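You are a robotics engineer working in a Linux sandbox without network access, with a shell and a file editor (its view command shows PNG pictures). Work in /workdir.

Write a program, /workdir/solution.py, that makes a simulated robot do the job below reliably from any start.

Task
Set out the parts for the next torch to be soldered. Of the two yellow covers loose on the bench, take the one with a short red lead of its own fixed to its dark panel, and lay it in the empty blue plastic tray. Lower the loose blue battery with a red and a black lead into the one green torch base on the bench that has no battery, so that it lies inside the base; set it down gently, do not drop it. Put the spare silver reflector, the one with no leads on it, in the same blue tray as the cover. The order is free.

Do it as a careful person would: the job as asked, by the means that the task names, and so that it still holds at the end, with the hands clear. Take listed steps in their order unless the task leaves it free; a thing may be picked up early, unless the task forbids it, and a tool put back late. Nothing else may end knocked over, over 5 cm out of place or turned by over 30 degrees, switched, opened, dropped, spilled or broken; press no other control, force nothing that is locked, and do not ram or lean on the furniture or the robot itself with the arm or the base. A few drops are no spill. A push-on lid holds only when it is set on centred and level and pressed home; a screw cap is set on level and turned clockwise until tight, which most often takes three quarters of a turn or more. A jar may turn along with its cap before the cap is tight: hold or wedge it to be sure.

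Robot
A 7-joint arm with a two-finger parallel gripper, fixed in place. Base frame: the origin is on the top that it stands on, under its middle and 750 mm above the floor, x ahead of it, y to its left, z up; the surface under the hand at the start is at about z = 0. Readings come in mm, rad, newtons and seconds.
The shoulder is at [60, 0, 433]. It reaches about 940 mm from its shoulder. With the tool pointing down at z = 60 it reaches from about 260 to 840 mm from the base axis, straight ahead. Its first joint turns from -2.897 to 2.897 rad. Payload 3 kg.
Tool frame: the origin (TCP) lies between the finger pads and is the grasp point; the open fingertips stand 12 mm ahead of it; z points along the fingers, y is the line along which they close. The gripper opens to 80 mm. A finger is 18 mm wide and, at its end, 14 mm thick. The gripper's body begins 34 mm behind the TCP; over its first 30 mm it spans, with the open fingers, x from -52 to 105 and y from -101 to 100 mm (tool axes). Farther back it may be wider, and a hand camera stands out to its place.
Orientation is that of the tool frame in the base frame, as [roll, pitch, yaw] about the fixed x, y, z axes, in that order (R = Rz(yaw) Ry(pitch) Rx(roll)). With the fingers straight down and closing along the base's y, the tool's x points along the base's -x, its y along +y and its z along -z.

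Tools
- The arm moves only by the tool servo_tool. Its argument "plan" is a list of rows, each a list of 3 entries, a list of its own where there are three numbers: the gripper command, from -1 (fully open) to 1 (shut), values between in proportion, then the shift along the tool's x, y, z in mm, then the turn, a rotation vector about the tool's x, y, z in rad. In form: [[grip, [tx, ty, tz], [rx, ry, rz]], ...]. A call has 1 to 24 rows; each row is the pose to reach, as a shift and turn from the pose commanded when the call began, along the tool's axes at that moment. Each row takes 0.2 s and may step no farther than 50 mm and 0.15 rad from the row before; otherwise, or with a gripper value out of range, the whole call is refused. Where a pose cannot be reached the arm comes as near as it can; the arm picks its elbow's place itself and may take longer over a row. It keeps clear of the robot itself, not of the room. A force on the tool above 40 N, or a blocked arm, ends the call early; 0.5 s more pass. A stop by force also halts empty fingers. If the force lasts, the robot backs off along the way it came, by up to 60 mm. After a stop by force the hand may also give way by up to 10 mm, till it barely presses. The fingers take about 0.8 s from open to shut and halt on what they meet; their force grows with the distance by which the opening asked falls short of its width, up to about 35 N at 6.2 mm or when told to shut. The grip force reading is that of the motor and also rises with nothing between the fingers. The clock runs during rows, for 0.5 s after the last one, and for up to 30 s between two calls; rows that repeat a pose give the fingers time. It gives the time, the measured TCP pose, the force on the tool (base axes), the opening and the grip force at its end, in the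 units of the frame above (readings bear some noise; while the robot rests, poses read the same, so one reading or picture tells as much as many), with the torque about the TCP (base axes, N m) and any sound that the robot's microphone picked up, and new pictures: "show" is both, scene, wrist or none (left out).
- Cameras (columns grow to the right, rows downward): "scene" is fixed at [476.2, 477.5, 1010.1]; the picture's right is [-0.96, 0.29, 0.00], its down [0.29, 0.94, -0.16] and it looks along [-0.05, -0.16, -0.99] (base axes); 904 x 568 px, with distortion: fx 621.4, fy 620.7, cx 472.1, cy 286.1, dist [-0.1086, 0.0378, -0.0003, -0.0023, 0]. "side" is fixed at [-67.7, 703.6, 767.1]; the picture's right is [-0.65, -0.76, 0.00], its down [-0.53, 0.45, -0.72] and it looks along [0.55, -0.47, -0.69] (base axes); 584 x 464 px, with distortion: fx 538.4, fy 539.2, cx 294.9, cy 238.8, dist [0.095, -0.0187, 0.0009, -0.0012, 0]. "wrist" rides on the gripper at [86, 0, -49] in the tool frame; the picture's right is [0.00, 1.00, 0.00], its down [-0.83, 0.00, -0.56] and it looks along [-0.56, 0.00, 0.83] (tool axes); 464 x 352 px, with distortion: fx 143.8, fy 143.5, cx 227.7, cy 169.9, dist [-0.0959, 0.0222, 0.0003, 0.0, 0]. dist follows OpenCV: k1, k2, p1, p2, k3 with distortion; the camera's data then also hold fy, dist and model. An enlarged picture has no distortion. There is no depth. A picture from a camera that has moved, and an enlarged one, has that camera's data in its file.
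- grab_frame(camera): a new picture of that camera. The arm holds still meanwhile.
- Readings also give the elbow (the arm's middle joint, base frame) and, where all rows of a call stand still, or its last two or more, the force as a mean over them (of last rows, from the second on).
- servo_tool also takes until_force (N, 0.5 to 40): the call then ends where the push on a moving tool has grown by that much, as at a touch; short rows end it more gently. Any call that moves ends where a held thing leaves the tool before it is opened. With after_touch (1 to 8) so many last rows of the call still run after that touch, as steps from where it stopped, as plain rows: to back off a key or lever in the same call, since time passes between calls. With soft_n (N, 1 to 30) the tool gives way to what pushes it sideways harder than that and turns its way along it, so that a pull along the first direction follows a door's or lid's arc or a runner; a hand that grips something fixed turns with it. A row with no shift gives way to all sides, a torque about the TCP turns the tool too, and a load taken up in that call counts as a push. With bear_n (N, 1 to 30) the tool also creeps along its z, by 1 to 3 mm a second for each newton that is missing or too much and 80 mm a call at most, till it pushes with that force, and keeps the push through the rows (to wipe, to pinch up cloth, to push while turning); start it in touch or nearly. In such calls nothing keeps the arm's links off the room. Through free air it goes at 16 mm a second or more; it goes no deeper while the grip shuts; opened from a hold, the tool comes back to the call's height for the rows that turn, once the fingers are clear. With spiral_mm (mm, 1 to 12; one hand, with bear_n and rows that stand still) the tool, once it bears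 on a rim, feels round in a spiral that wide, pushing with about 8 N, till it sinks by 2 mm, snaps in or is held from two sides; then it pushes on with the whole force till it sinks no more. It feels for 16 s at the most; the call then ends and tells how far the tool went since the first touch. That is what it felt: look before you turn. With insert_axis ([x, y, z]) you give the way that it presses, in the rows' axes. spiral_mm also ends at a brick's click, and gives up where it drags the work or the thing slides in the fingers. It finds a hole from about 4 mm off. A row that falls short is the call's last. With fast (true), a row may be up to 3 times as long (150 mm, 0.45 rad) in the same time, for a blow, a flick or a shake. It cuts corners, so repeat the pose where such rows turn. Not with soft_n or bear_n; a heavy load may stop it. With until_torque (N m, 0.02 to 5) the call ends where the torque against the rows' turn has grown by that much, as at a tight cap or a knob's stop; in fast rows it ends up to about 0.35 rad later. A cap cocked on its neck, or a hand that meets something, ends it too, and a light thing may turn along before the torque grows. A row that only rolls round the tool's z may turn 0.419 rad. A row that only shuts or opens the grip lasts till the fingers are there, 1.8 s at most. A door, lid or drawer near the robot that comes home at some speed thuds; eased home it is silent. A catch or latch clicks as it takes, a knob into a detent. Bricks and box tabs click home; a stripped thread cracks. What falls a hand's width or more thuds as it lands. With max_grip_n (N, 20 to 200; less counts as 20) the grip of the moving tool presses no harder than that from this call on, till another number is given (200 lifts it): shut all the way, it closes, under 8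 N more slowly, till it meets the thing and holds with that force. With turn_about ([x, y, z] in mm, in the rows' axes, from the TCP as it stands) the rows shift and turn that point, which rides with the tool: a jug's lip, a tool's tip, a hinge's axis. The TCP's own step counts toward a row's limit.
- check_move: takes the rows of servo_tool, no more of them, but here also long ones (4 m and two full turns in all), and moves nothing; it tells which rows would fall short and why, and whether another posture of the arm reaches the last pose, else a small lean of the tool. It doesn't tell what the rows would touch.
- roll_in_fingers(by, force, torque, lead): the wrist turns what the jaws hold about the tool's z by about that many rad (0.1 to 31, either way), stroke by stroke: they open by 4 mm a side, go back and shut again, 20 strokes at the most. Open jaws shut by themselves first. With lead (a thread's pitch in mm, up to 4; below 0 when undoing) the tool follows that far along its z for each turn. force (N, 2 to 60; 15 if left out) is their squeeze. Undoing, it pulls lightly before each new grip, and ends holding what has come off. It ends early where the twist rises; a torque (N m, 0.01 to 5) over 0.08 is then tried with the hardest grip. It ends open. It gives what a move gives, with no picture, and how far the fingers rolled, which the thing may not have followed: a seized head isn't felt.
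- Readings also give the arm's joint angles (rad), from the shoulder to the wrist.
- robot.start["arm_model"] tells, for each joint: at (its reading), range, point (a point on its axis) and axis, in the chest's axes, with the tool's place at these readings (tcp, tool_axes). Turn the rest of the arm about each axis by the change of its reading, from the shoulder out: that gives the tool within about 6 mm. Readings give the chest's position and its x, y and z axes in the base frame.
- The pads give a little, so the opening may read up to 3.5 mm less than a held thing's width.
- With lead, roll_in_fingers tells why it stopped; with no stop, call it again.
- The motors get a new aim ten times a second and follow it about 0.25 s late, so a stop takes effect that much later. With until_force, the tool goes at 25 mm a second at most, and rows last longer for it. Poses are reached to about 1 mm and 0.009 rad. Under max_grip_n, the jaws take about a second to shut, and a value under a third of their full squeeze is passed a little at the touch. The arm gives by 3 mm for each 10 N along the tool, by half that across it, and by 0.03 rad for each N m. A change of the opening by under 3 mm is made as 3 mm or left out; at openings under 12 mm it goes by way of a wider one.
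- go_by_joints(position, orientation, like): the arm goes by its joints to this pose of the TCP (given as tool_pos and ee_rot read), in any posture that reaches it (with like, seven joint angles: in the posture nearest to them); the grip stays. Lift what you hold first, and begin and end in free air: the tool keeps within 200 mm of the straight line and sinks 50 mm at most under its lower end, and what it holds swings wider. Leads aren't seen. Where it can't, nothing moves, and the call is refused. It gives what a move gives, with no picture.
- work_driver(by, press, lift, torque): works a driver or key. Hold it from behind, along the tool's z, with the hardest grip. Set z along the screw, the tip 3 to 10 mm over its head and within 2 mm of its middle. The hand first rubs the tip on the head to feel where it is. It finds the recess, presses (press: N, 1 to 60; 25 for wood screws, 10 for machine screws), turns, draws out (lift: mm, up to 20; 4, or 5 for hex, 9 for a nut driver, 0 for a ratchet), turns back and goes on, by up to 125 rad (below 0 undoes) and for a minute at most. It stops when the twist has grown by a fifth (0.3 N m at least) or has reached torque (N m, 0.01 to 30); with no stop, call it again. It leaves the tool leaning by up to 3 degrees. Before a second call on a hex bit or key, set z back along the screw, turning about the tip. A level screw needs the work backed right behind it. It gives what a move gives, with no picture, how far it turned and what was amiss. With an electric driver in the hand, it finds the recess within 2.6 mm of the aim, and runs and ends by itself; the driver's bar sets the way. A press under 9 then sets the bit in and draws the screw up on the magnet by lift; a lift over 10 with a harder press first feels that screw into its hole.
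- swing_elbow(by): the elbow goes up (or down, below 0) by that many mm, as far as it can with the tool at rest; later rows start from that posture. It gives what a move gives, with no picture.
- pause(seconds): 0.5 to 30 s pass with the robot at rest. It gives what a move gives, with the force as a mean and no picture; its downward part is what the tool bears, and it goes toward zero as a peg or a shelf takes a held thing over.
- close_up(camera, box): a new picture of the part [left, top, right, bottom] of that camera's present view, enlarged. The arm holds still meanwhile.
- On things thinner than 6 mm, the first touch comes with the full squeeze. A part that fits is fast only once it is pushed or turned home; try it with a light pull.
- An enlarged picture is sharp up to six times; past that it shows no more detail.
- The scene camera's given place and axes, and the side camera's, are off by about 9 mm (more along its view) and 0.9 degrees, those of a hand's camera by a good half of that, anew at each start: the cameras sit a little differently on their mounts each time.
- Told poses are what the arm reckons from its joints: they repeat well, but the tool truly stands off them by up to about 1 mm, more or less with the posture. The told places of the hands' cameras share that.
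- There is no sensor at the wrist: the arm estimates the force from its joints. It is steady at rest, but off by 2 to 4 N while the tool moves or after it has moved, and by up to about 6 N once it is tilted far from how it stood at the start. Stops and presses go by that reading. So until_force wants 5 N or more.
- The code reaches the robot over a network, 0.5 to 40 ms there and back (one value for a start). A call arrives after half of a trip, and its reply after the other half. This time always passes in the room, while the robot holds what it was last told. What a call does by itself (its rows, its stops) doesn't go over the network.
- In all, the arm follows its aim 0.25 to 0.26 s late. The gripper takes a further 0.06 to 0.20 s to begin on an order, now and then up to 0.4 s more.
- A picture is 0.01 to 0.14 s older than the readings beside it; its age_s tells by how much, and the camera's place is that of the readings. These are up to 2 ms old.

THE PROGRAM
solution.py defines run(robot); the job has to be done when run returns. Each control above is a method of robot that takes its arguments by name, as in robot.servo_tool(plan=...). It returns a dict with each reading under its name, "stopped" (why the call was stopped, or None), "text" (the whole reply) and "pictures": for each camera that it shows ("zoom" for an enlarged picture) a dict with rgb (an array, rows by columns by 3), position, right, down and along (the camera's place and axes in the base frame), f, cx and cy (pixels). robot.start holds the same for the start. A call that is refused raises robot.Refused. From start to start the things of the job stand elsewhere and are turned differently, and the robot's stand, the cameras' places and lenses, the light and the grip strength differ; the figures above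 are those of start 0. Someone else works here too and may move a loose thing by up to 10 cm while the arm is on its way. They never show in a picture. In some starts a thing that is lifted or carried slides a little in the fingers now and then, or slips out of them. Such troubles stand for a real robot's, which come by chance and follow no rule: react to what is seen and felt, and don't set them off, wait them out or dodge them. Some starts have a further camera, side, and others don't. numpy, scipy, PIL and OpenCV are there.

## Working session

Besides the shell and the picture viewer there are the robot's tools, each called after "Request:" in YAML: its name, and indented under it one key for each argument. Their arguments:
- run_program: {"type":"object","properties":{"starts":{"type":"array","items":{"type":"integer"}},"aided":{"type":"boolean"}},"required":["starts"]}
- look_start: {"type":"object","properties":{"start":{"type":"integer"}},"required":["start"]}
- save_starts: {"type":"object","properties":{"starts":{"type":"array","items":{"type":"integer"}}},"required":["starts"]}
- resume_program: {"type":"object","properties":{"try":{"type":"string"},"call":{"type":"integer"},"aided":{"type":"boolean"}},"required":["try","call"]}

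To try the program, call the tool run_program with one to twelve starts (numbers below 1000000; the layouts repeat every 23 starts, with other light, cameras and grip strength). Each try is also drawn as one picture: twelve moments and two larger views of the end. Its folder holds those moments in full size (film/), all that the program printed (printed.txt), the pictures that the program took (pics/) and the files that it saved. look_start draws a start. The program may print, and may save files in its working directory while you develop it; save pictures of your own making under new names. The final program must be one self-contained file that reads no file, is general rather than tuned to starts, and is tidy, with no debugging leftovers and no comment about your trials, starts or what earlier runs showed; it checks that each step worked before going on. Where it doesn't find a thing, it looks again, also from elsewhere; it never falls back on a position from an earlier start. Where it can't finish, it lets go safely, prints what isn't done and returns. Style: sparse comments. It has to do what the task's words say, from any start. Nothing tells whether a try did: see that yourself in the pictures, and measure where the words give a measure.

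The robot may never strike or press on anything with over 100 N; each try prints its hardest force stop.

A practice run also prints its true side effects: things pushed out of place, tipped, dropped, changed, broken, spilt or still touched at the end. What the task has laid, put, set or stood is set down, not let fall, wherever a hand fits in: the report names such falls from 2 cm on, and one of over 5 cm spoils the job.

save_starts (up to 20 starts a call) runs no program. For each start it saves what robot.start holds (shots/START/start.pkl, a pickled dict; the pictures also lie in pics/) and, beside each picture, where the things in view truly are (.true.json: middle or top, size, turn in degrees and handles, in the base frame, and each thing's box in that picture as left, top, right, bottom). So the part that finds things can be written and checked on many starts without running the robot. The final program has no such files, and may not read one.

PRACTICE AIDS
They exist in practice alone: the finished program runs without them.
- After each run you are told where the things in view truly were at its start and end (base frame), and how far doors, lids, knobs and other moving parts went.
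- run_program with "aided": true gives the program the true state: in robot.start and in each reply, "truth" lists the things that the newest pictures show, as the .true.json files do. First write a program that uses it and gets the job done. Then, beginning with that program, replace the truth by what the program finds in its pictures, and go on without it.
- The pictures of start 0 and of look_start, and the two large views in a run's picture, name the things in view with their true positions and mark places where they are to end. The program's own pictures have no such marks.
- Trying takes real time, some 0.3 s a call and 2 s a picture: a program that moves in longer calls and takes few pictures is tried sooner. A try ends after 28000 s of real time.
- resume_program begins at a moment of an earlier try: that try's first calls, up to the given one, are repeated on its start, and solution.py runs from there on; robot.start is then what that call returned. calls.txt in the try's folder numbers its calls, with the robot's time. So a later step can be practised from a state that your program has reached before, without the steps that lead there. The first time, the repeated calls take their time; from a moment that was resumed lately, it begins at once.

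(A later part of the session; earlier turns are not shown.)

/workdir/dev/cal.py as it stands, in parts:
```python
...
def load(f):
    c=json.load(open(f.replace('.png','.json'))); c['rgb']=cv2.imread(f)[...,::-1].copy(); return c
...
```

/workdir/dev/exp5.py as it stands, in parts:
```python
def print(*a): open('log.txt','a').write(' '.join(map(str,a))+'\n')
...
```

```bash
cd /workdir; cat dev/core0.py; cat dev/exp4.py; cat dev/t8.py; cat dev/cal.py; cat dev/mont.py
```

```text
import numpy as np, cv2, pickle
from scipy.spatial.transform import Rotation as Rot
D=np.radians
def wrap(a): return (a+np.pi)%(2*np.pi)-np.pi
def unit(a): return np.array([np.cos(a),np.sin(a),0.])
def orient(head,tilt=0.,lean=0.):
    return Rot.from_euler('ZYX',[head,-tilt,np.pi+lean]).as_matrix()
CAM=np.array([86.,0,-49]); CAMZ=np.array([-.56,0,.8285])
class View:
    def __init__(s,c,fix=None):
        s.rgb=c.get('rgb'); s.pos=np.array(c['position'],float)
        s.ax=np.array([c['right'],c['down'],c['along']],float)
        s.K=np.array([[c['f'],0,c['cx']],[0,c.get('fy',c['f']),c['cy']],[0,0,1.]])
        s.dist=np.array(c.get('dist',np.zeros(5)),float)
        if fix is not None:
            s.pos=s.pos+s.ax.T@fix[:3]; s.ax=Rot.from_rotvec(fix[3:]).as_matrix()@s.ax
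    def project(s,P):
        d=(np.asarray(P,float)-s.pos)@s.ax.T
        z=np.maximum(d[...,2],1e-3); x,y=d[...,0]/z,d[...,1]/z
        k1,k2,p1,p2,k3=s.dist; r=x*x+y*y; g=1+r*(k1+r*(k2+r*k3))
        return np.stack([s.K[0,2]+s.K[0,0]*(x*g+2*p1*x*y+p2*(r+2*x*x)),s.K[1,2]+s.K[1,1]*(y*g+p1*(r+2*y*y)+2*p2*x*y)],-1)
    def rays(s,px):
        n=cv2.undistortPointsIter(np.asarray(px,float).reshape(-1,1,2),s.K,s.dist,None,None,(3,30,1e-6))[:,0]
        return np.c_[n,np.ones(len(n))]@s.ax
    def lift(s,px,z):
        r=s.rays(px); return s.pos+r*((z-s.pos[2])/r[:,2])[:,None]
    def ortho(s,c,yaw,size,res,z,img=None):
        u=(np.arange(int(size[0]/res))+.5)*res-size[0]/2; v=size[1]/2-(np.arange(int(size[1]/res))+.5)*res
        P=np.array([c[0],c[1],z])+u[None,:,None]*unit(yaw)+v[:,None,None]*unit(yaw+np.pi/2)
        m=s.project(P).astype(np.float32)
        return cv2.remap(s.rgb if img is None else img,m[...,0],m[...,1],cv2.INTER_LINEAR)
class Arm:
    def __init__(s,robot):
        s.r=robot; s.s=robot.start; s.grip=-1.; s.wv=robot.start['pictures']['wrist']
    def pose(s): return np.array(s.s['tool_pos']),Rot.from_euler('xyz',s.s['ee_rot']).as_matrix()
    def coords(s,p,R,near=None):
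        h,t,l=Rot.from_matrix(R).as_euler('ZYX'); az=np.arctan2(p[1],p[0]-60)
        rel=(h-az-D(45))%(2*np.pi)+D(45)
        return np.array([az,np.hypot(p[0]-60,p[1]),p[2],rel,-t,wrap(l-np.pi)])
    def uncoords(s,c): return np.array([60,0,c[2]])+c[1]*unit(c[0]),orient(c[0]+c[3],c[4],c[5])
    def rows(s,poses):
        p0,R0=s.pose()
        return [[s.grip,(R0.T@(p-p0)).tolist(),Rot.from_matrix(R0.T@R).as_rotvec().tolist()] for p,R in poses]
    def path(s,p,R,step=40,turn=.13):
        a,b=s.coords(*s.pose()),s.coords(np.array(p,float),R)
        n=1
        while True:
            P=[s.uncoords(a+(b-a)*k/n) for k in range(n+1)]
            if all(np.linalg.norm(u[0]-v[0])<step and Rot.from_matrix(u[1].T@v[1]).magnitude()<turn for u,v in zip(P,P[1:])): return P[1:]
            n+=1
    def move(s,p,R,step=40,**k):
        P=s.path(p,R,step)
        while P:
            s.s=s.r.servo_tool(plan=s.rows(P[:23]+P[:23][-1:]),**k)
            if s.s['stopped']: print('STOP',s.s['stopped']); break
            P=P[23:]
            if P: P=s.path(p,R,step)
        q,Q=s.pose(); print('move err',np.round(q-p,1),round(Rot.from_matrix(Q.T@R).magnitude(),4),'q',s.s['joint angles'],'F',s.s['ft_force'])
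    def setgrip(s,w,**k):
        s.grip=float(np.clip(1-w/40,-1,1)); s.s=s.r.servo_tool(plan=[[s.grip,[0,0,0],[0,0,0]]]*2,**k)
        print('grip',s.s['width'],s.s['finger_force'],s.s['ft_force'])
    def wrist_view(s):
        p,R=s.pose(); c=dict(s.wv); c['position']=p+R@CAM
        c['right']=R[:,1]; c['along']=R@CAMZ; c['down']=np.cross(c['along'],c['right']); return View(c)
    def zoom(s,cam,c,rad):
        v=s.wrist_view() if cam=='wrist' else View(s.r.start['pictures'][cam])
        H,W=v.rgb.shape[:2]
        u=v.project(c); d=(np.array(c)-v.pos)@v.ax[2]; h=max(v.K[0,0]*rad/d,H/12); w=h*W/H
        b=[max(u[0]-w,0),max(u[1]-h,0),min(u[0]+w,W),min(u[1]+h,H)]
        return s.r.close_up(camera=cam,box=[int(round(x)) for x in b])['pictures']['zoom']
    def look(s,c,head,tilt,dist,off=0.):
        R=orient(head,tilt); a=R@Rot.from_rotvec([0,off,0]).apply(CAMZ)
        s.move(np.array(c)-dist*a-R@CAM,R)
def print(*a): open('log.txt','a').write(' '.join(map(str,a))+'\n')
def run(robot):
    A=Arm(robot); T={}
    def truth(cam='scene'):
        r=robot.grab_frame(camera=cam)
        for t in r['truth']:
            if 'yaw' in t: T[t['name']]=t
    def g(n): t=T[n]; print(n,t); return np.array(t['centre']),D(t['yaw'])
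    def down(p,R,step=1.,f=5):
        P=A.path(p,R,step)[:24]
        A.s=robot.servo_tool(plan=A.rows(P),until_force=f)
        print('down',A.s['stopped'],np.round(A.pose()[0]-p,1),A.s['ft_force'],A.s['width'],A.s['finger_force'])
    Z=np.array([0,0,1.])
    A.move([400,0,300],orient(np.pi)); truth()
    c,y=g('cover with a red lead'); tc,ty=g('finished goods tray'); ty+=np.pi/2
    R=orient(y,D(15),D(7)); p=c*[1,1,0]-50*unit(y)+Z*22
    A.setgrip(52); A.move(p+Z*90-20*unit(y),R); A.move(p+Z*15,R); down(p,R,4); A.zoom('wrist',p,60)
    A.setgrip(0); A.zoom('wrist',p,60); A.move(p+Z*70-15*unit(y),R); A.zoom('wrist',A.pose()[0],60); truth('wrist'); g('cover with a red lead')
    az=np.arctan2(tc[1],tc[0]-60)
    if np.cos(ty-az)>0: ty+=np.pi
    R=orient(ty,D(15)); p=tc*[1,1,0]-50*unit(ty)+22*unit(ty+np.pi/2)+Z*22
    A.move(p+Z*70,R); A.zoom('wrist',tc,110); A.move(p+Z*14,R); down(p-Z*4,R); A.setgrip(50); A.move(p+Z*90,R); A.zoom('wrist',tc,110)
    truth('wrist'); g('cover with a red lead')
    c,y=g('spare reflector'); R=orient(ty+np.pi/2); p=c*[1,1,0]+Z*29
    A.setgrip(66); A.move(p+Z*80,R); A.move(p,R); A.zoom('wrist',p,50); A.setgrip(0); A.move(p+Z*60,R); A.zoom('wrist',p+Z*60,50)
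    p=tc*[1,1,0]-36*unit(ty+np.pi/2)-20*unit(ty)+Z*29
    A.move(p+Z*60,R); A.move(p+Z*12,R); down(p-Z*4,R); A.setgrip(62); A.move(p+Z*90,R); A.zoom('wrist',tc,110)
    truth('wrist'); g('spare reflector'); spot=c*[1,1,0]
    c,y=g('wired battery'); R=orient(y,D(35)); p=c*[1,1,0]-26*unit(y)+Z*18
    A.setgrip(32); A.move([600,400,120],orient(y,D(5)));A.move(p+Z*70-30*unit(y),R); A.move(p+Z*15,R); down(p,R,4); A.zoom('wrist',p,60)
    A.setgrip(0); A.move(p+Z*50-20*unit(y),R); A.zoom('wrist',A.pose()[0],50); truth('wrist'); g('wired battery')
    az=np.arctan2(spot[1],spot[0]-60); h=az-np.pi/2
    A.move([620,400,80],orient(h+D(30),D(30)))
    R=orient(h,D(35)); p=spot-26*unit(h)+Z*18
    A.move(p+Z*40,R); A.move(p+Z*10,R); down(p-Z*4,R); A.setgrip(30); A.move(p+Z*60,R); truth('wrist'); c,y=g('wired battery')
    b,by=g('empty torch base')
    A.setgrip(80); h=y-np.pi/2; R=orient(h); p=c*[1,1,0]+Z*25
    A.move(p+Z*60,R); A.move(p,R); A.move(p,R); A.zoom('wrist',p,55); A.setgrip(0); A.move(p+Z*35,R); A.zoom('wrist',p+Z*35,55); truth('wrist'); g('wired battery')
    R=orient(by-np.pi/2,0,D(4)); q=b*[1,1,0]-34.3*unit(by)-4*unit(by+np.pi/2)+Z*13.7; p=q-16*R[:,2]
    A.move(p+Z*35,R); A.move(p+Z*20,R);A.move(p+Z*20,R); A.zoom('wrist',p,70); A.zoom('side',p,50); down(p-Z*3,R); A.zoom('wrist',p,60); A.zoom('side',p,50); truth('wrist'); g('wired battery')
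    A.setgrip(69); truth('wrist'); g('wired battery'); A.move(p+Z*90,R); A.zoom('wrist',p,70); truth('wrist'); g('wired battery'); g('empty torch base')
from p1 import *
import pickle,json,glob,sys,time,os
NM={'cover':'cover with a red lead','base':'empty torch base','tray':'finished goods tray','battery':'wired battery','reflector':'spare reflector'}
def truth(s):
    T={}
    for f in glob.glob(f'/workdir/shots/{s}/pics/*.true.json'):
        for t in json.load(open(f))['things']: T[t['name']]=t
    return T
if __name__=='__main__':
  for s in range(0,40,2):
    d=pickle.load(open(f'/workdir/shots/{s}/start.pkl','rb')); T=truth(s); v=View(d['pictures']['scene']); t0=time.time()
    a=v.camera.R[:,2]; c=v.camera.p-a*v.camera.p[2]/a[2]; out=[]
    for n in NM:
        r=spot(v,n,c,650,2 if n in('battery','reflector') else 3.5,most=8)
        out.append(n[:3]+' '+' '.join(('*' if apart_xy(p.p,T[NM[n]]['centre'])<40 else '')+'%.0f'%(100*sc) for sc,p in r[:5]))
    print(s,' | '.join(out),'%.1f'%(time.time()-t0))
import sys; sys.path.insert(0,'/workdir/dev')
from core0 import *
import json
from scipy.optimize import least_squares
from mont import mont
def load(f):
    c=json.load(open(f.replace('.png','.json'))); c['rgb']=cv2.imread(f)[...,::-1].copy(); return c
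def meet(o,d):
    # o,d: (n,v,3) with nan for unseen
    ok=np.isfinite(d[...,0]); d=np.nan_to_num(d); d=d/np.maximum(np.linalg.norm(d,axis=-1,keepdims=True),1e-9)
    M=(np.eye(3)-d[...,:,None]*d[...,None,:])*ok[...,None,None]
    P=np.linalg.solve(M.sum(1),(M@o[...,None]).sum(1))[...,0]
    w=P[:,None]-o
    return P,(M@w[...,None])[...,0]*250/np.linalg.norm(w,axis=-1,keepdims=True)
def calibrate(pics,c,verbose=False,S=330):
    fix=np.zeros(6); res=.6; z0=0.
    for search in (26,10):
        V=[View(p,fix) for p in pics]
        O=[];OK=[]
        for v in V:
            g=cv2.cvtColor(v.rgb,cv2.COLOR_RGB2GRAY).astype(np.float32)
            O.append(cv2.GaussianBlur(np.sqrt(v.ortho(c,0,(S,S),res,z0,g)),(0,0),1.))
            OK.append(cv2.erode((v.ortho(c,0,(S,S),res,z0,np.ones_like(g))>.99).astype(np.uint8),np.ones((25,25))))
        h=11; N=O[0].shape[0]; tracks=[]
        for i in range(len(V)):
            m=OK[i].copy(); b=h+search+1; m[:b]=m[-b:]=0; m[:,:b]=m[:,-b:]=0
            pts=cv2.goodFeaturesToTrack(O[i],120,.002,9,mask=m,blockSize=7)
            for x,y in pts[:,0].astype(int):
                t=O[i][y-h:y+h+1,x-h:x+h+1]; tr=np.full((len(V),2),np.nan); tr[i]=x,y
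                for j in range(len(V)):
                    if j==i: continue
                    s=cv2.matchTemplate(O[j][y-h-search:y+h+search+1,x-h-search:x+h+search+1],t,cv2.TM_CCOEFF_NORMED)
                    _,best,_,(u,w)=cv2.minMaxLoc(s)
                    if best<.88 or min(u,w)==0 or max(u,w)==2*search or not OK[j][y+w-search,x+u-search]: continue
                    q=s[w-1:w+2,u-1:u+2]
                    g=np.array([q[1,2]-q[1,0],q[2,1]-q[0,1]])/2; xy=(q[0,0]+q[2,2]-q[0,2]-q[2,0])/4
                    H=np.array([[q[1,0]+q[1,2]-2*best,xy],[xy,q[0,1]+q[2,1]-2*best]])
                    if np.linalg.eigvalsh(H)[1]>-.003: continue
                    tr[j]=np.array([x+u-search,y+w-search])-np.linalg.solve(H,g)
                if np.isfinite(tr[:,0]).sum()>=3: tracks.append(tr)
        tr=np.array(tracks)
        P=np.dstack([c[0]+(tr[...,0]+.5)*res-S/2,c[1]+S/2-(tr[...,1]+.5)*res,np.full(tr.shape[:2],z0)])
        loc=np.stack([(P[:,j]-v.pos)@v.ax.T for j,v in enumerate(V)],1)
        def solve(f,loc):
            W=[View(p,f) for p in pics]
            return meet(np.array([w.pos for w in W])[None],np.stack([loc[:,j]@w.ax for j,w in enumerate(W)],1))
        def resid(f,loc): return np.r_[solve(f,loc)[1].ravel(),f[:3]/8,f[3:]/.016]
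        keep=np.ones(len(loc),bool)
        for it in range(3):
            r=least_squares(resid,fix,args=(loc[keep],),loss='soft_l1',f_scale=.15,x_scale=[1,1,1,.004,.004,.004]); fix=r.x
            X,e=solve(fix,loc); e=np.linalg.norm(e,axis=2).max(1); keep=e<max(.4,np.percentile(e,60))
        if verbose: print(len(loc),keep.sum(),np.round(fix[:3],2),np.round(np.degrees(fix[3:]),2),'err',np.round(np.percentile(e,[25,50,75]),2),'z',np.round(np.percentile(X[keep,2],[10,25,50,75,90]),1))
    return fix
import sys,cv2,numpy as np
def mont(ims,cols,w=None,out='/workdir/dev/m.png',labels=None):
    ims=[cv2.imread(i) if isinstance(i,str) else i for i in ims]
    w=w or max(i.shape[1] for i in ims)
    ims=[cv2.resize(i,(w,int(i.shape[0]*w/i.shape[1])),interpolation=cv2.INTER_AREA if w<i.shape[1] else cv2.INTER_CUBIC) for i in ims]
    h=max(i.shape[0] for i in ims)
    rows=(len(ims)+cols-1)//cols
    M=np.zeros((rows*h,cols*w,3),np.uint8)
    for k,i in enumerate(ims):
        if i.ndim==2: i=cv2.cvtColor(i,cv2.COLOR_GRAY2BGR)
        if labels: i=i.copy(); cv2.putText(i,str(labels[k]),(3,14),0,.5,(255,255,255),2);cv2.putText(i,str(labels[k]),(3,14),0,.5,(0,0,200),1)
        M[k//cols*h:k//cols*h+i.shape[0],k%cols*w:k%cols*w+w]=i
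    cv2.imwrite(out,M)
if __name__=='__main__':
    mont(sys.argv[3:],int(sys.argv[1]),int(sys.argv[2]))
```

View /workdir/start0/pics/000_scene.png

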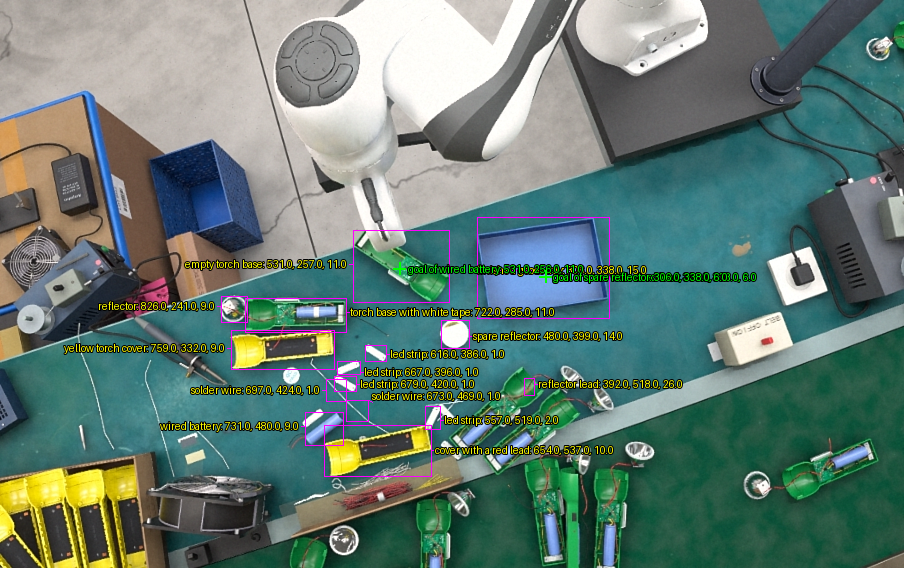

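```bash
cd /workdir; ls runs/005_start3/pics runs/006_start17/pics runs/004_start1/pics runs/008_start17/pics; cat runs/006_start17/calls.txt | head -80; cat runs/006_start17/log.txt | head -100; cat dev/exp5.py
```

```text
runs/004_start1/pics:
000_scene.json
000_scene.png
000_side.json
000_side.png
000_wrist.json
000_wrist.png
002_zoom.json
002_zoom.png
004_zoom.json
004_zoom.png
007_zoom.json
007_zoom.png
009_zoom.json
009_zoom.png
012_zoom.json
012_zoom.png
013_zoom.json
013_zoom.png
014_zoom.json
014_zoom.png
016_zoom.json
016_zoom.png
017_zoom.json
017_zoom.png
018_zoom.json
018_zoom.png
020_zoom.json
020_zoom.png
021_zoom.json
021_zoom.png
022_zoom.json
022_zoom.png
025_zoom.json
025_zoom.png
026_zoom.json
026_zoom.png
027_zoom.json
027_zoom.png
028_zoom.json
028_zoom.png
030_zoom.json
030_zoom.png
031_zoom.json
031_zoom.png
032_zoom.json
032_zoom.png
035_zoom.json
035_zoom.png
036_zoom.json
036_zoom.png
037_zoom.json
037_zoom.png
038_zoom.json
038_zoom.png
040_zoom.json
040_zoom.png
041_zoom.json
041_zoom.png
042_zoom.json
042_zoom.png

runs/005_start3/pics:
000_scene.json
000_scene.png
000_side.json
000_side.png
000_wrist.json
000_wrist.png
002_zoom.json
002_zoom.png
005_zoom.json
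005_zoom.png
007_zoom.json
007_zoom.png
009_zoom.json
009_zoom.png
012_zoom.json
012_zoom.png
014_zoom.json
014_zoom.png
016_zoom.json
016_zoom.png
018_zoom.json
018_zoom.png
022_zoom.json
022_zoom.png
024_zoom.json
024_zoom.png
027_zoom.json
027_zoom.png
029_zoom.json
029_zoom.png
033_zoom.json
033_zoom.png
037_zoom.json
037_zoom.png

runs/006_start17/pics:
000_scene.json
000_scene.png
000_side.json
000_side.png
000_wrist.json
000_wrist.png
002_scene.json
002_scene.png
009_zoom.json
009_zoom.png
011_zoom.json
011_zoom.png
014_zoom.json
014_zoom.png
015_wrist.json
015_wrist.png
017_zoom.json
017_zoom.png
023_zoom.json
023_zoom.png
024_wrist.json
024_wrist.png
029_zoom.json
029_zoom.png
032_zoom.json
032_zoom.png
040_zoom.json
040_zoom.png
041_wrist.json
041_wrist.png
048_zoom.json
048_zoom.png
052_zoom.json
052_zoom.png
053_wrist.json
053_wrist.png
062_wrist.json
062_wrist.png
068_zoom.json
068_zoom.png
071_zoom.json
071_zoom.png
072_wrist.json
072_wrist.png
077_zoom.json
077_zoom.png
078_zoom.json
078_zoom.png
081_zoom.json
081_zoom.png
082_zoom.json
082_zoom.png
083_wrist.json
083_wrist.png
085_wrist.json
085_wrist.png
087_zoom.json
087_zoom.png
088_wrist.json
088_wrist.png

runs/008_start17/pics:
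086_wrist.json
086_wrist.png
089_wrist.json
089_wrist.png
092_wrist.json
092_wrist.png
096_wrist.json
096_wrist.png
099_wrist.json
099_wrist.png
103_wrist.json
103_wrist.png
105_wrist.json
105_wrist.png
107_wrist.json
107_wrist.png
108_zoom.json
108_zoom.png
1 3.7 s servo_tool
2 3.8 s grab_frame
3 5.1 s servo_tool
4 10.4 s servo_tool
5 11.5 s servo_tool
6 12.6 s servo_tool
7 13.9 s servo_tool
8 13.9 s close_up
9 15.2 s servo_tool
10 15.2 s close_up
11 16.4 s servo_tool
12 16.4 s close_up
13 16.4 s grab_frame
14 19.5 s servo_tool
15 19.5 s close_up
16 20.6 s servo_tool
17 23.8 s servo_tool
18 24.9 s servo_tool
19 26.2 s servo_tool
20 26.2 s close_up
21 26.2 s grab_frame
22 27.5 s servo_tool
23 30.8 s servo_tool
24 31.9 s servo_tool
25 31.9 s close_up
26 33.8 s servo_tool
27 34.9 s servo_tool
28 34.9 s close_up
29 36.8 s servo_tool
30 37.9 s servo_tool
31 40.7 s servo_tool
32 41.8 s servo_tool
33 43.1 s servo_tool
34 43.1 s close_up
35 43.2 s grab_frame
36 44.5 s servo_tool
37 47.7 s servo_tool
38 49.4 s servo_tool
39 50.5 s servo_tool
40 51.9 s servo_tool
41 51.9 s close_up
42 53.0 s servo_tool
43 54.1 s servo_tool
44 54.1 s close_up
45 54.1 s grab_frame
46 55.8 s servo_tool
47 57.7 s servo_tool
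48 58.6 s servo_tool
49 61.8 s servo_tool
50 63.1 s servo_tool
51 64.2 s servo_tool
52 64.2 s grab_frame
53 65.7 s servo_tool
54 69.2 s servo_tool
55 70.3 s servo_tool
56 71.2 s servo_tool
57 71.2 s close_up
58 72.7 s servo_tool
59 73.7 s servo_tool
60 73.7 s close_up
61 73.7 s grab_frame
62 75.6 s servo_tool
63 76.5 s servo_tool
64 77.4 s servo_tool
65 77.4 s close_up
66 77.4 s close_up
67 81.3 s servo_tool
68 81.3 s close_up
69 81.3 s close_up
70 81.3 s grab_frame
71 82.5 s servo_tool
72 82.5 s grab_frame
73 83.8 s servo_tool
74 83.8 s close_up
75 83.8 s grab_frame
move err [ 0.  -0.2  0.8] 0.0007 q [0.52, -0.483, -0.595, 2.868, -0.403, 0.724, 0.29] F [0.9, -0.6, -1.0]
cover with a red lead {'name': 'cover with a red lead', 'centre': [704.0, 537.0, 10.0], 'size': [166.0, 54.0, 26.0], 'yaw': -5.0, 'tilt': 175, 'foot_top_z': [-10.0, 30.0]}
finished goods tray {'name': 'finished goods tray', 'centre': [249.0, 328.0, 15.0], 'size': [140.0, 200.0, 30.0], 'yaw': -146.0, 'tilt': 0, 'foot_top_z': [0.0, 30.0]}
grip 52.1 0.2 [0.9, -0.6, -1.1]
move err [ 0.3 -0.2 -0.4] 0.0036 q [0.768, 1.114, -0.003, 1.23, -0.215, 0.541, -2.136] F [0.6, -0.5, -0.1]
move err [-0.3  0.   0.2] 0.0034 q [0.744, 1.377, 0.009, 0.934, -0.216, 0.571, -2.162] F [0.4, -0.8, -1.0]
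down None [-0.3  0.6  0.3] [-0.1, -0.2, -0.7] 52.1 0.0
grip 38.6 38.5 [0.0, -0.3, -0.9]
move err [ 0.5 -0.5  0.1] 0.0036 q [0.749, 1.175, 0.016, 1.169, -0.241, 0.543, -2.131] F [0.7, 0.6, -0.7]
cover with a red lead {'name': 'cover with a red lead', 'centre': [690.0, 537.0, 80.0], 'size': [166.0, 54.0, 26.0], 'yaw': -5.0, 'tilt': 174, 'foot_top_z': [60.0, 100.0]}
move err [-0.8  1.   0.4] 0.0035 q [1.606, 0.525, -0.372, 2.489, -0.072, 0.321, -0.827] F [1.7, 0.4, -0.1]
move err [-0.1  0.2 -0.6] 0.0073 q [1.527, 0.7, -0.288, 2.414, -0.045, 0.22, -0.831] F [0.6, 0.2, 1.1]
down stopped in row 13: the force on the tool changed by as much as was asked; the commanded pose now lies on the row's line, as far along as the tool got [0.3 1.  8.2] [1.7, 0.6, 1.3] 38.3 39.4
grip 50.5 0.1 [1.4, 1.0, 0.1]
move err [-0.3  0.1 -0.3] 0.0032 q [1.602, 0.461, -0.38, 2.506, -0.122, 0.368, -0.803] F [0.5, 1.4, -1.0]
cover with a red lead {'name': 'cover with a red lead', 'centre': [264.0, 338.0, 12.0], 'size': [166.0, 54.0, 26.0], 'yaw': -58.0, 'tilt': 176, 'foot_top_z': [-7.0, 31.0]}
spare reflector {'name': 'spare reflector', 'centre': [419.0, 355.0, 14.0], 'size': [46.0, 46.0, 28.0], 'yaw': 105.0, 'tilt': 0, 'foot_top_z': [0.0, 28.0]}
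grip 66.4 0.1 [0.5, 1.4, -1.1]
move err [ 0.5  0.1 -0.1] 0.0056 q [0.449, 0.564, 0.264, 2.306, -0.452, 0.321, -2.632] F [1.2, 1.0, 0.6]
move err [-0.1  0.6 -0.2] 0.0082 q [0.572, 0.782, 0.126, 2.203, -0.504, 0.178, -2.571] F [1.2, 0.9, -0.5]
grip 43.5 38.7 [2.2, 0.0, 0.0]
move err [-0.2  0.4 -0.2] 0.0055 q [0.489, 0.616, 0.22, 2.283, -0.48, 0.286, -2.606] F [2.4, 0.8, 0.1]
move err [-0.2  0.6  0.6] 0.0041 q [1.065, 0.445, -0.056, 2.726, -0.6, -0.037, -2.119] F [1.3, 0.4, -0.4]
move err [ 0.3 -0.1 -1.2] 0.0049 q [1.187, 0.646, -0.164, 2.646, -0.599, -0.178, -2.087] F [1.8, 0.8, -0.1]
down stopped in row 12: the force on the tool changed by as much as was asked; the commanded pose now lies on the row's line, as far along as the tool got [ 0.2 -0.1  5.6] [1.4, -0.3, 1.8] 43.5 38.6
grip 62.4 0.0 [1.3, 0.3, 0.4]
move err [-0.1  0.4 -0.1] 0.0035 q [0.883, 0.33, 0.112, 2.766, -0.606, 0.059, -2.138] F [0.1, 0.4, -0.9]
spare reflector {'name': 'spare reflector', 'centre': [208.0, 324.0, 17.0], 'size': [46.0, 46.0, 28.0], 'yaw': 106.0, 'tilt': 0, 'foot_top_z': [3.0, 31.0]}
wired battery {'name': 'wired battery', 'centre': [781.0, 480.0, 9.0], 'size': [65.0, 18.0, 18.0], 'yaw': 19.0, 'tilt': 11, 'foot_top_z': [-2.0, 20.0]}
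grip 32.4 0.1 [0.3, 0.2, -0.6]
move err [-0.4  0.8  0.9] 0.0056 q [0.426, 0.824, 0.223, 1.735, -0.365, 0.538, -2.597] F [-1.1, 0.8, -0.7]
move err [ 0.2  0.2 -0.5] 0.006 q [0.67, 1.22, -0.136, 1.237, -0.487, 0.117, -2.342] F [0.7, -1.2, -0.6]
move err [ 0.2 -0.4  0.1] 0.0051 q [0.606, 1.536, -0.051, 0.775, -0.447, 0.269, -2.454] F [1.3, 0.9, -2.3]
down None [-0.4 -0.3  0.1] [0.5, 0.7, -0.5] 32.4 0.0
grip 17.0 38.9 [1.8, 0.8, -1.5]
move err [-0.1 -0.2 -0.5] 0.0036 q [0.625, 1.311, -0.086, 1.105, -0.574, 0.164, -2.3] F [0.3, -0.7, -2.2]
wired battery {'name': 'wired battery', 'centre': [763.0, 473.0, 59.0], 'size': [65.0, 18.0, 18.0], 'yaw': 19.0, 'tilt': 12, 'foot_top_z': [48.0, 69.0]}
move err [0.3 0.2 0.4] 0.0031 q [1.03, 0.984, -0.426, 1.735, -0.478, 0.237, -1.592] F [0.8, -0.1, -1.7]
move err [-0.9  0.3 -0.1] 0.0025 q [1.607, 0.876, -0.593, 2.161, -0.279, 0.452, -0.934] F [1.7, 0.4, -0.5]
move err [ 1.  -0.1  0.1] 0.0036 q [1.576, 0.953, -0.56, 2.114, -0.272, 0.421, -0.915] F [1.9, -0.2, -1.8]
down stopped in row 13: the force on the tool changed by as much as was asked; the commanded pose now lies on the row's line, as far along as the tool got [0.1 0.1 4. ] [1.1, -0.3, 1.0] 17.0 39.2
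grip 30.0 0.1 [1.3, -0.3, 0.8]
move err [-0.1 -0.2  0.2] 0.0104 q [1.614, 0.819, -0.606, 2.185, -0.319, 0.483, -0.935] F [1.3, 0.4, -0.8]
wired battery {'name': 'wired battery', 'centre': [420.0, 355.0, 9.0], 'size': [65.0, 18.0, 18.0], 'yaw': -45.0, 'tilt': 11, 'foot_top_z': [-2.0, 20.0]}
empty torch base {'name': 'empty torch base', 'centre': [602.0, 327.0, 11.0], 'size': [166.0, 54.0, 29.0], 'yaw': -1.0, 'tilt': 4, 'foot_top_z': [-9.0, 31.0]}
grip 79.9 0.0 [1.1, 0.5, -1.0]
move err [ 0.3 -0.1  0.7] 0.0079 q [1.173, 0.646, -0.302, 2.264, 0.646, 0.309, -0.475] F [1.3, 0.6, -1.0]
move err [-0.5 -0.2 -1. ] 0.0069 q [1.087, 0.812, -0.197, 2.175, 0.691, 0.213, -0.513] F [1.2, 0.4, 0.4]
move err [0.5 0.1 0.2] 0.0036 q [1.082, 0.808, -0.197, 2.171, 0.688, 0.225, -0.517] F [0.9, 0.0, 0.0]
grip 63.7 38.9 [0.5, -0.5, -0.3]
move err [-0.3 -0.1 -0.5] 0.0019 q [1.126, 0.714, -0.248, 2.229, 0.653, 0.269, -0.483] F [0.3, 0.6, -1.0]
wired battery {'name': 'wired battery', 'centre': [420.0, 354.0, 43.0], 'size': [65.0, 18.0, 18.0], 'yaw': -45.0, 'tilt': 11, 'foot_top_z': [33.0, 54.0]}
move err [ 0.1  0.2 -0.1] 0.0046 q [0.817, 0.822, -0.211, 1.957, 0.33, 0.335, -1.185] F [-0.5, -0.1, -0.9]
move err [ 0.2  0.7 -0.2] 0.0055 q [0.799, 0.86, -0.194, 1.93, 0.332, 0.328, -1.189] F [-0.4, -0.4, 0.1]
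move err [-0.   0.3 -0.4] 0.008 q [0.794, 0.859, -0.188, 1.937, 0.333, 0.312, -1.199] F [0.3, -0.6, -1.2]
down stopped in row 17: the force on the tool changed by as much as was asked; the commanded pose now lies on the row's line, as far along as the tool got [ 0.6 -0.  10.6] [0.8, -0.6, 0.8] 63.7 38.6
wired battery {'name': 'wired battery', 'centre': [568.0, 323.0, 21.0], 'size': [65.0, 18.0, 18.0], 'yaw': -1.0, 'tilt': 12, 'foot_top_z': [8.0, 34.0]}
grip 68.9 0.1 [0.6, 0.2, -0.2]
wired battery {'name': 'wired battery', 'centre': [568.0, 323.0, 22.0], 'size': [65.0, 18.0, 18.0], 'yaw': -1.0, 'tilt': 10, 'foot_top_z': [9.0, 34.0]}
move err [-0.9 -0.3 -0.4] 0.0061 q [0.827, 0.682, -0.234, 2.025, 0.274, 0.403, -1.157] F [1.4, -0.4, -1.3]
wired battery {'name': 'wired battery', 'centre': [568.0, 323.0, 22.0], 'size': [65.0, 18.0, 18.0], 'yaw': -1.0, 'tilt': 10, 'foot_top_z': [9.0, 34.0]}
empty torch base {'name': 'empty torch base', 'centre': [602.0, 326.0, 11.0], 'size': [166.0, 54.0, 29.0], 'yaw': -1.0, 'tilt': 4, 'foot_top_z': [-9.0, 31.0]}
def print(*a): open('log.txt','a').write(' '.join(map(str,a))+'\n')
def run(robot):
    robot.start.setdefault('pictures',{}); robot.start['pictures'].setdefault('wrist',None)
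    A=Arm(robot); T={}; A.grip=1.
    def truth(cam='wrist'):
        r=robot.grab_frame(camera=cam)
        for t in r['truth']:
            if 'yaw' in t: T[t['name']]=t
        return [(T[n]['centre'],T[n]['yaw'],T[n]['tilt']) for n in ('wired battery','empty torch base')]
    def down(p,R,step=1.,f=5):
        P=A.path(p,R,step)[:24]
        A.s=robot.servo_tool(plan=A.rows(P),until_force=f)
        print('   down',bool(A.s['stopped']),np.round(A.pose()[0]-p,1),A.s['ft_force'],A.s['ft_torque'],A.s['width'],truth())
    Z=np.array([0,0,1.]); b=np.array([602,327,0]); by=D(-1)
    R=orient(by-np.pi/2,0,D(4)); q=b+(-34.3)*unit(by)-3.5*unit(by+np.pi/2)+Z*13.7; p=q-16*R[:,2]
    A.move(p+Z*17,R); A.move(p+Z*17,R); A.move(p+Z*10,R)
    for k in range(12):
        A.s=robot.servo_tool(plan=[[1,[0,0,1.2],[0,0,0]]]*3)
        print(k,np.round(A.pose()[0]-p,1),A.s['ft_force'],A.s['ft_torque'],A.s['width'],A.s['stopped'],truth() if k%2 else '')
        if A.s['ft_force'][2]>24: break
    A.setgrip(69); print(truth()); A.move(p+Z*60,R); print(truth())
    robot.close_up(camera='wrist',box=[150,80,310,200])
```

```bash
cd /workdir; python3 dev/mont.py 4 400 runs/006_start17/pics/{009,011,014,017,023,029,032,040,048,052,068,071,077,081,087}_zoom.png runs/006_start17/pics/000_wrist.png
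```

```text
(no output)
```

View /workdir/dev/m.png

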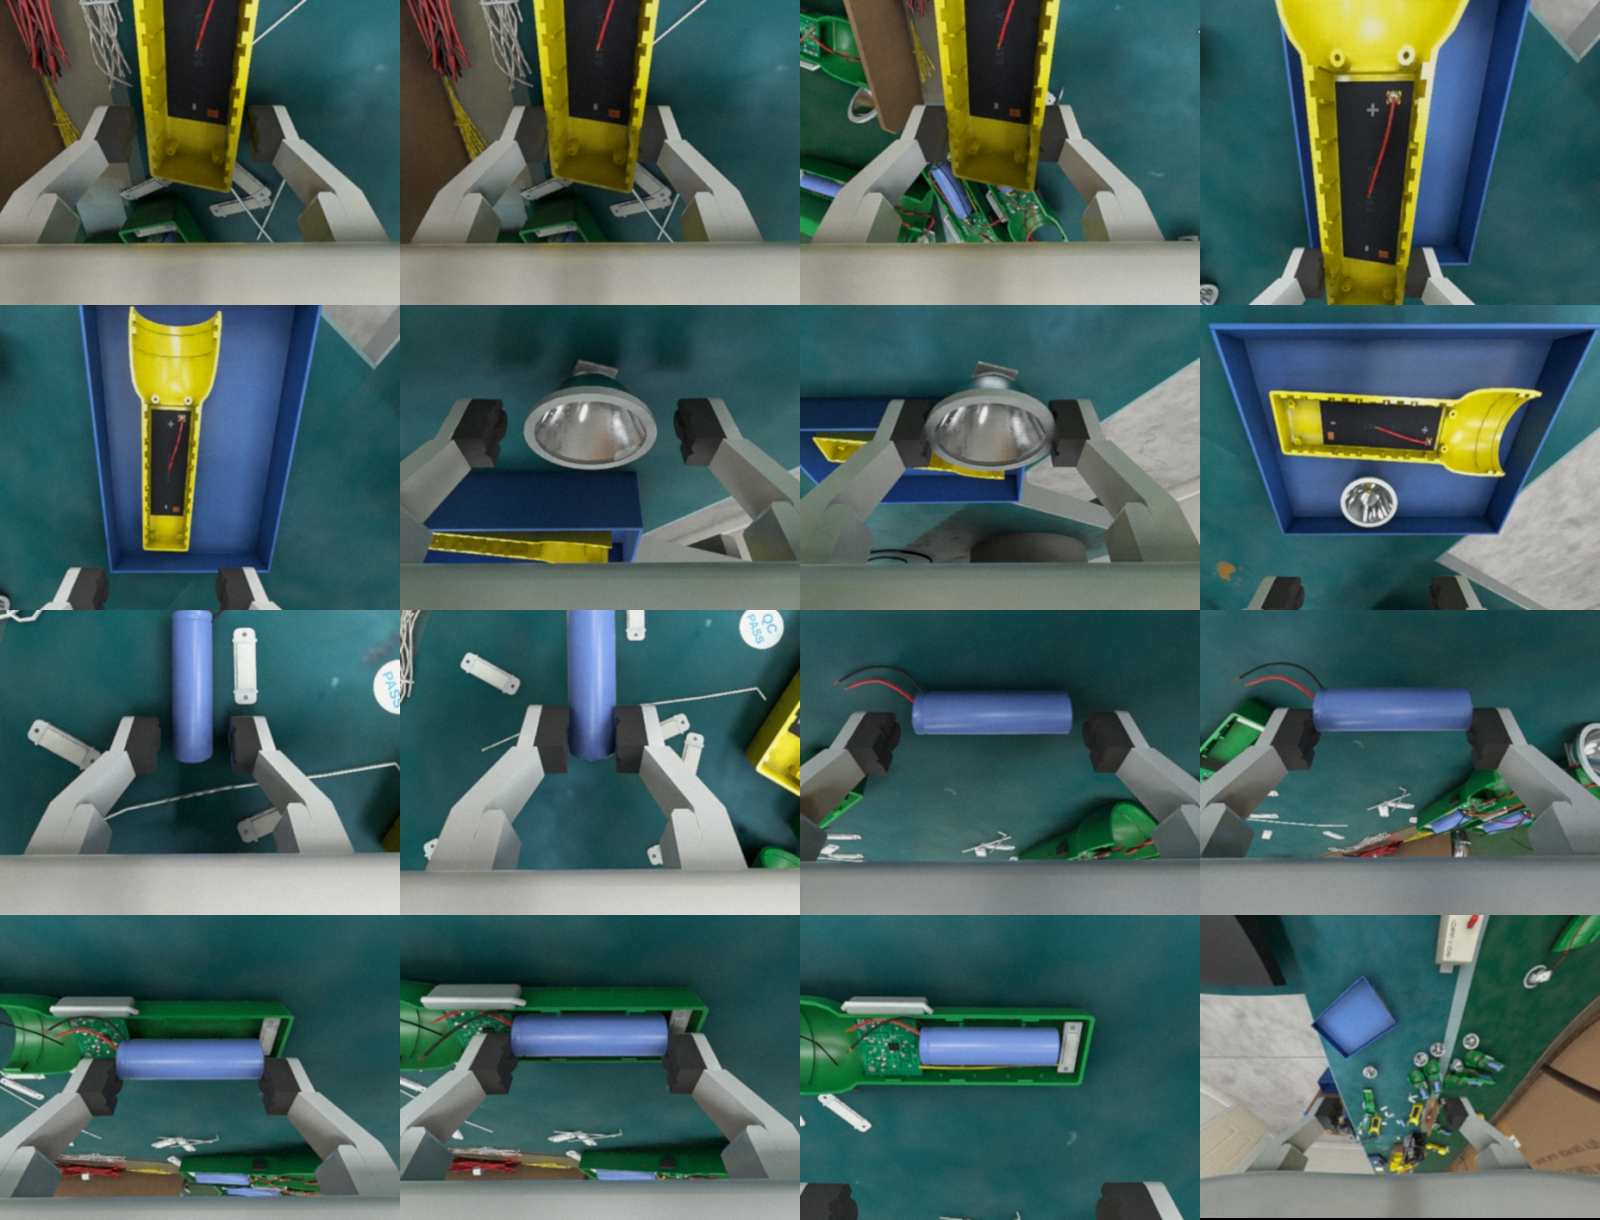

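```bash
cd /workdir; cat runs/005_start3/calls.txt | tr '\n' ';'; cat dev/exp3.py; cat dev/t6.py dev/t7.py; python3 dev/mont.py 2 800 runs/005_start3/pics/{016,018}_zoom.png runs/005_start7/pics/{016,018}_zoom.png; cat runs/005_start3/pics/016_zoom.json; python3 -c "
import numpy as np
for k in (1,3,7): print(np.load(f'dev/fix{k}.npy'))"
```

```text
1 3.0 s servo_tool;2 3.0 s close_up;3 5.7 s servo_tool;4 5.7 s close_up;5 7.0 s servo_tool;6 7.0 s close_up;7 10.3 s servo_tool;8 10.4 s close_up;9 13.3 s servo_tool;10 13.3 s close_up;11 14.6 s servo_tool;12 14.6 s close_up;13 16.3 s servo_tool;14 16.4 s close_up;15 17.7 s servo_tool;16 17.7 s close_up;17 19.2 s servo_tool;18 20.9 s servo_tool;19 20.9 s close_up;20 22.6 s servo_tool;21 22.7 s close_up;22 24.4 s servo_tool;23 24.4 s close_up;24 26.9 s servo_tool;25 26.9 s close_up;26 29.8 s servo_tool;27 31.1 s servo_tool;28 31.1 s close_up;29 32.4 s servo_tool;30 35.8 s servo_tool;31 35.8 s close_up;32 37.1 s servo_tool;def run(robot):
    A=Arm(robot); T={t['name']:t for t in robot.start['truth']}
    c=np.mean([T[n]['centre'] for n in ('empty torch base','wired battery','cover with a red lead','spare reflector')],0)*[1,1,0]
    az=np.arctan2(c[1],c[0]-60); pickle.dump((c,T),open('c.pkl','wb'))
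    for rel,tilt,d in ((110,20,300),(180,0,220),(180,10,320),(270,20,200),(345,10,290),(345,10,190)):
        A.look(c,az+D(rel),D(tilt),d); A.zoom('wrist',c,130)
    A.setgrip(0); p,R=A.pose(); A.zoom('wrist',p,25)
    A.setgrip(30); p,R=A.pose(); A.zoom('wrist',p,30)
    A.setgrip(80)
    for n in ('cover with a red lead','wired battery'):
        b=np.array(T[n]['centre']); az=np.arctan2(b[1],b[0]-60)
        for rel,tilt,d in ((360,20,220),(330,10,200),(300,0,200))[:1+2*(n[0]=='c')]:
            A.look(b,az+D(rel),D(tilt),d,D(-15) if rel==360 else 0); A.zoom('wrist',b,80)
    b=np.array(T['spare reflector']['centre']); az=np.arctan2(b[1],b[0]-60)
    A.move(b+[0,0,130],orient(az+D(270)));
    for rel in (270,180):
        A.move(b+[0,0,60]+70*unit(az+D(rel)),orient(az+D(rel)));A.zoom('wrist',b,40)
        A.move(b+[0,0,130],orient(az+D(rel)))
from cal import *
import glob
R='/workdir/runs/004_start1/pics/'; fix=np.load('fix1.npy')
c=np.array([722,285,0]); yaw=D(-17)
ims=[]
for i in (2,4,7,9,12):
    v=View(load(R+'%03d_zoom.png'%i),fix)
    print(i,np.round(Rot.from_euler('z',-yaw).apply(v.pos-c),1))
    o=v.ortho(c-30*unit(yaw),yaw,(120,70),.2,20)[...,::-1].copy()
    for x in range(-80,31,10): cv2.line(o,(450+x*5,0),(450+x*5,8 if x else 20),(0,0,255),1)
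    for y in range(-30,31,10): cv2.line(o,(0,175+y*5),(8 if y else 20,175+y*5),(0,0,255),1)
    ims.append(o)
f=sorted(glob.glob('/workdir/runs/006_start17/pics/*zoom.png'))[-1]
v=View(load(f)); c=np.array([602,326,0]); yaw=D(-1); print(np.round(Rot.from_euler('z',-yaw).apply(v.pos-c),1))
ims.append(v.ortho(c-30*unit(yaw),yaw,(120,70),.2,20)[...,::-1].copy())
mont(ims,3)
from cal import *
def chroma(rgb):
    f=np.log(cv2.GaussianBlur(rgb.astype(np.float32),(0,0),.7)+10); return f[...,0]-f[...,1],f[...,2]-f[...,1],f[...,1]
np.set_printoptions(precision=2,suppress=True,linewidth=200)
rows={}
for s in range(40):
    d=pickle.load(open(f'/workdir/shots/{s}/start.pkl','rb'))
    for cam in ('scene','wrist'):
        v=View(d['pictures'][cam]); T={t['name']:t for t in json.load(open(f'/workdir/shots/{s}/pics/000_scene.true.json'))['things']}
        u,w,g=chroma(v.rgb)
        m=(u<-.4)&(np.abs(w)<.25); mat=np.array([np.median(a[m]) for a in (u,w,g)])
        rows.setdefault(cam+' mat',[]).append(mat); rows.setdefault(cam+' mat v5/95,u5/95',[]).append(np.r_[np.percentile(w[m],[5,95])-mat[1],np.percentile(u[m],[5,95])-mat[0]])
        if cam=='wrist': continue
        for n,sz,key,pc in (('wired battery',60,w+.3*g,90),('cover with a red lead',100,-w,85),('empty torch base',100,-w,85),('finished goods tray',80,w,10)):
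            c=T[n]['centre']; o=[v.ortho(c,0,(sz,sz),1,12,a) for a in (u,w,g,key)]
            k=o[3]>np.percentile(o[3],pc); rows.setdefault(n,[]).append(np.array([np.median(a[k]) for a in o[:3]])-mat)
for k,r in rows.items(): print(k,*np.percentile(r,[0,10,50,90,100],axis=0))
{"position": [646.2, 410.8, 173.0], "right": [0.3697, -0.9291, 0.0012], "down": [-0.8484, -0.337, 0.4083], "along": [-0.3789, -0.1519, -0.9129], "f": 575.6, "cx": 232.8, "cy": -117.1, "age_s": 0.022}[-1.98244765e+00  1.15093271e+00  8.11638029e+00  4.25712633e-03
  6.96205383e-04  6.71589833e-03]
[ 2.57544464  1.80629698 -2.46090451  0.00351684 -0.00325065  0.00563985]
[-1.99129472e+00 -1.62169811e+00 -1.50092501e-01  3.40827257e-03
 -4.71085349e-04 -1.32376918e-03]
```

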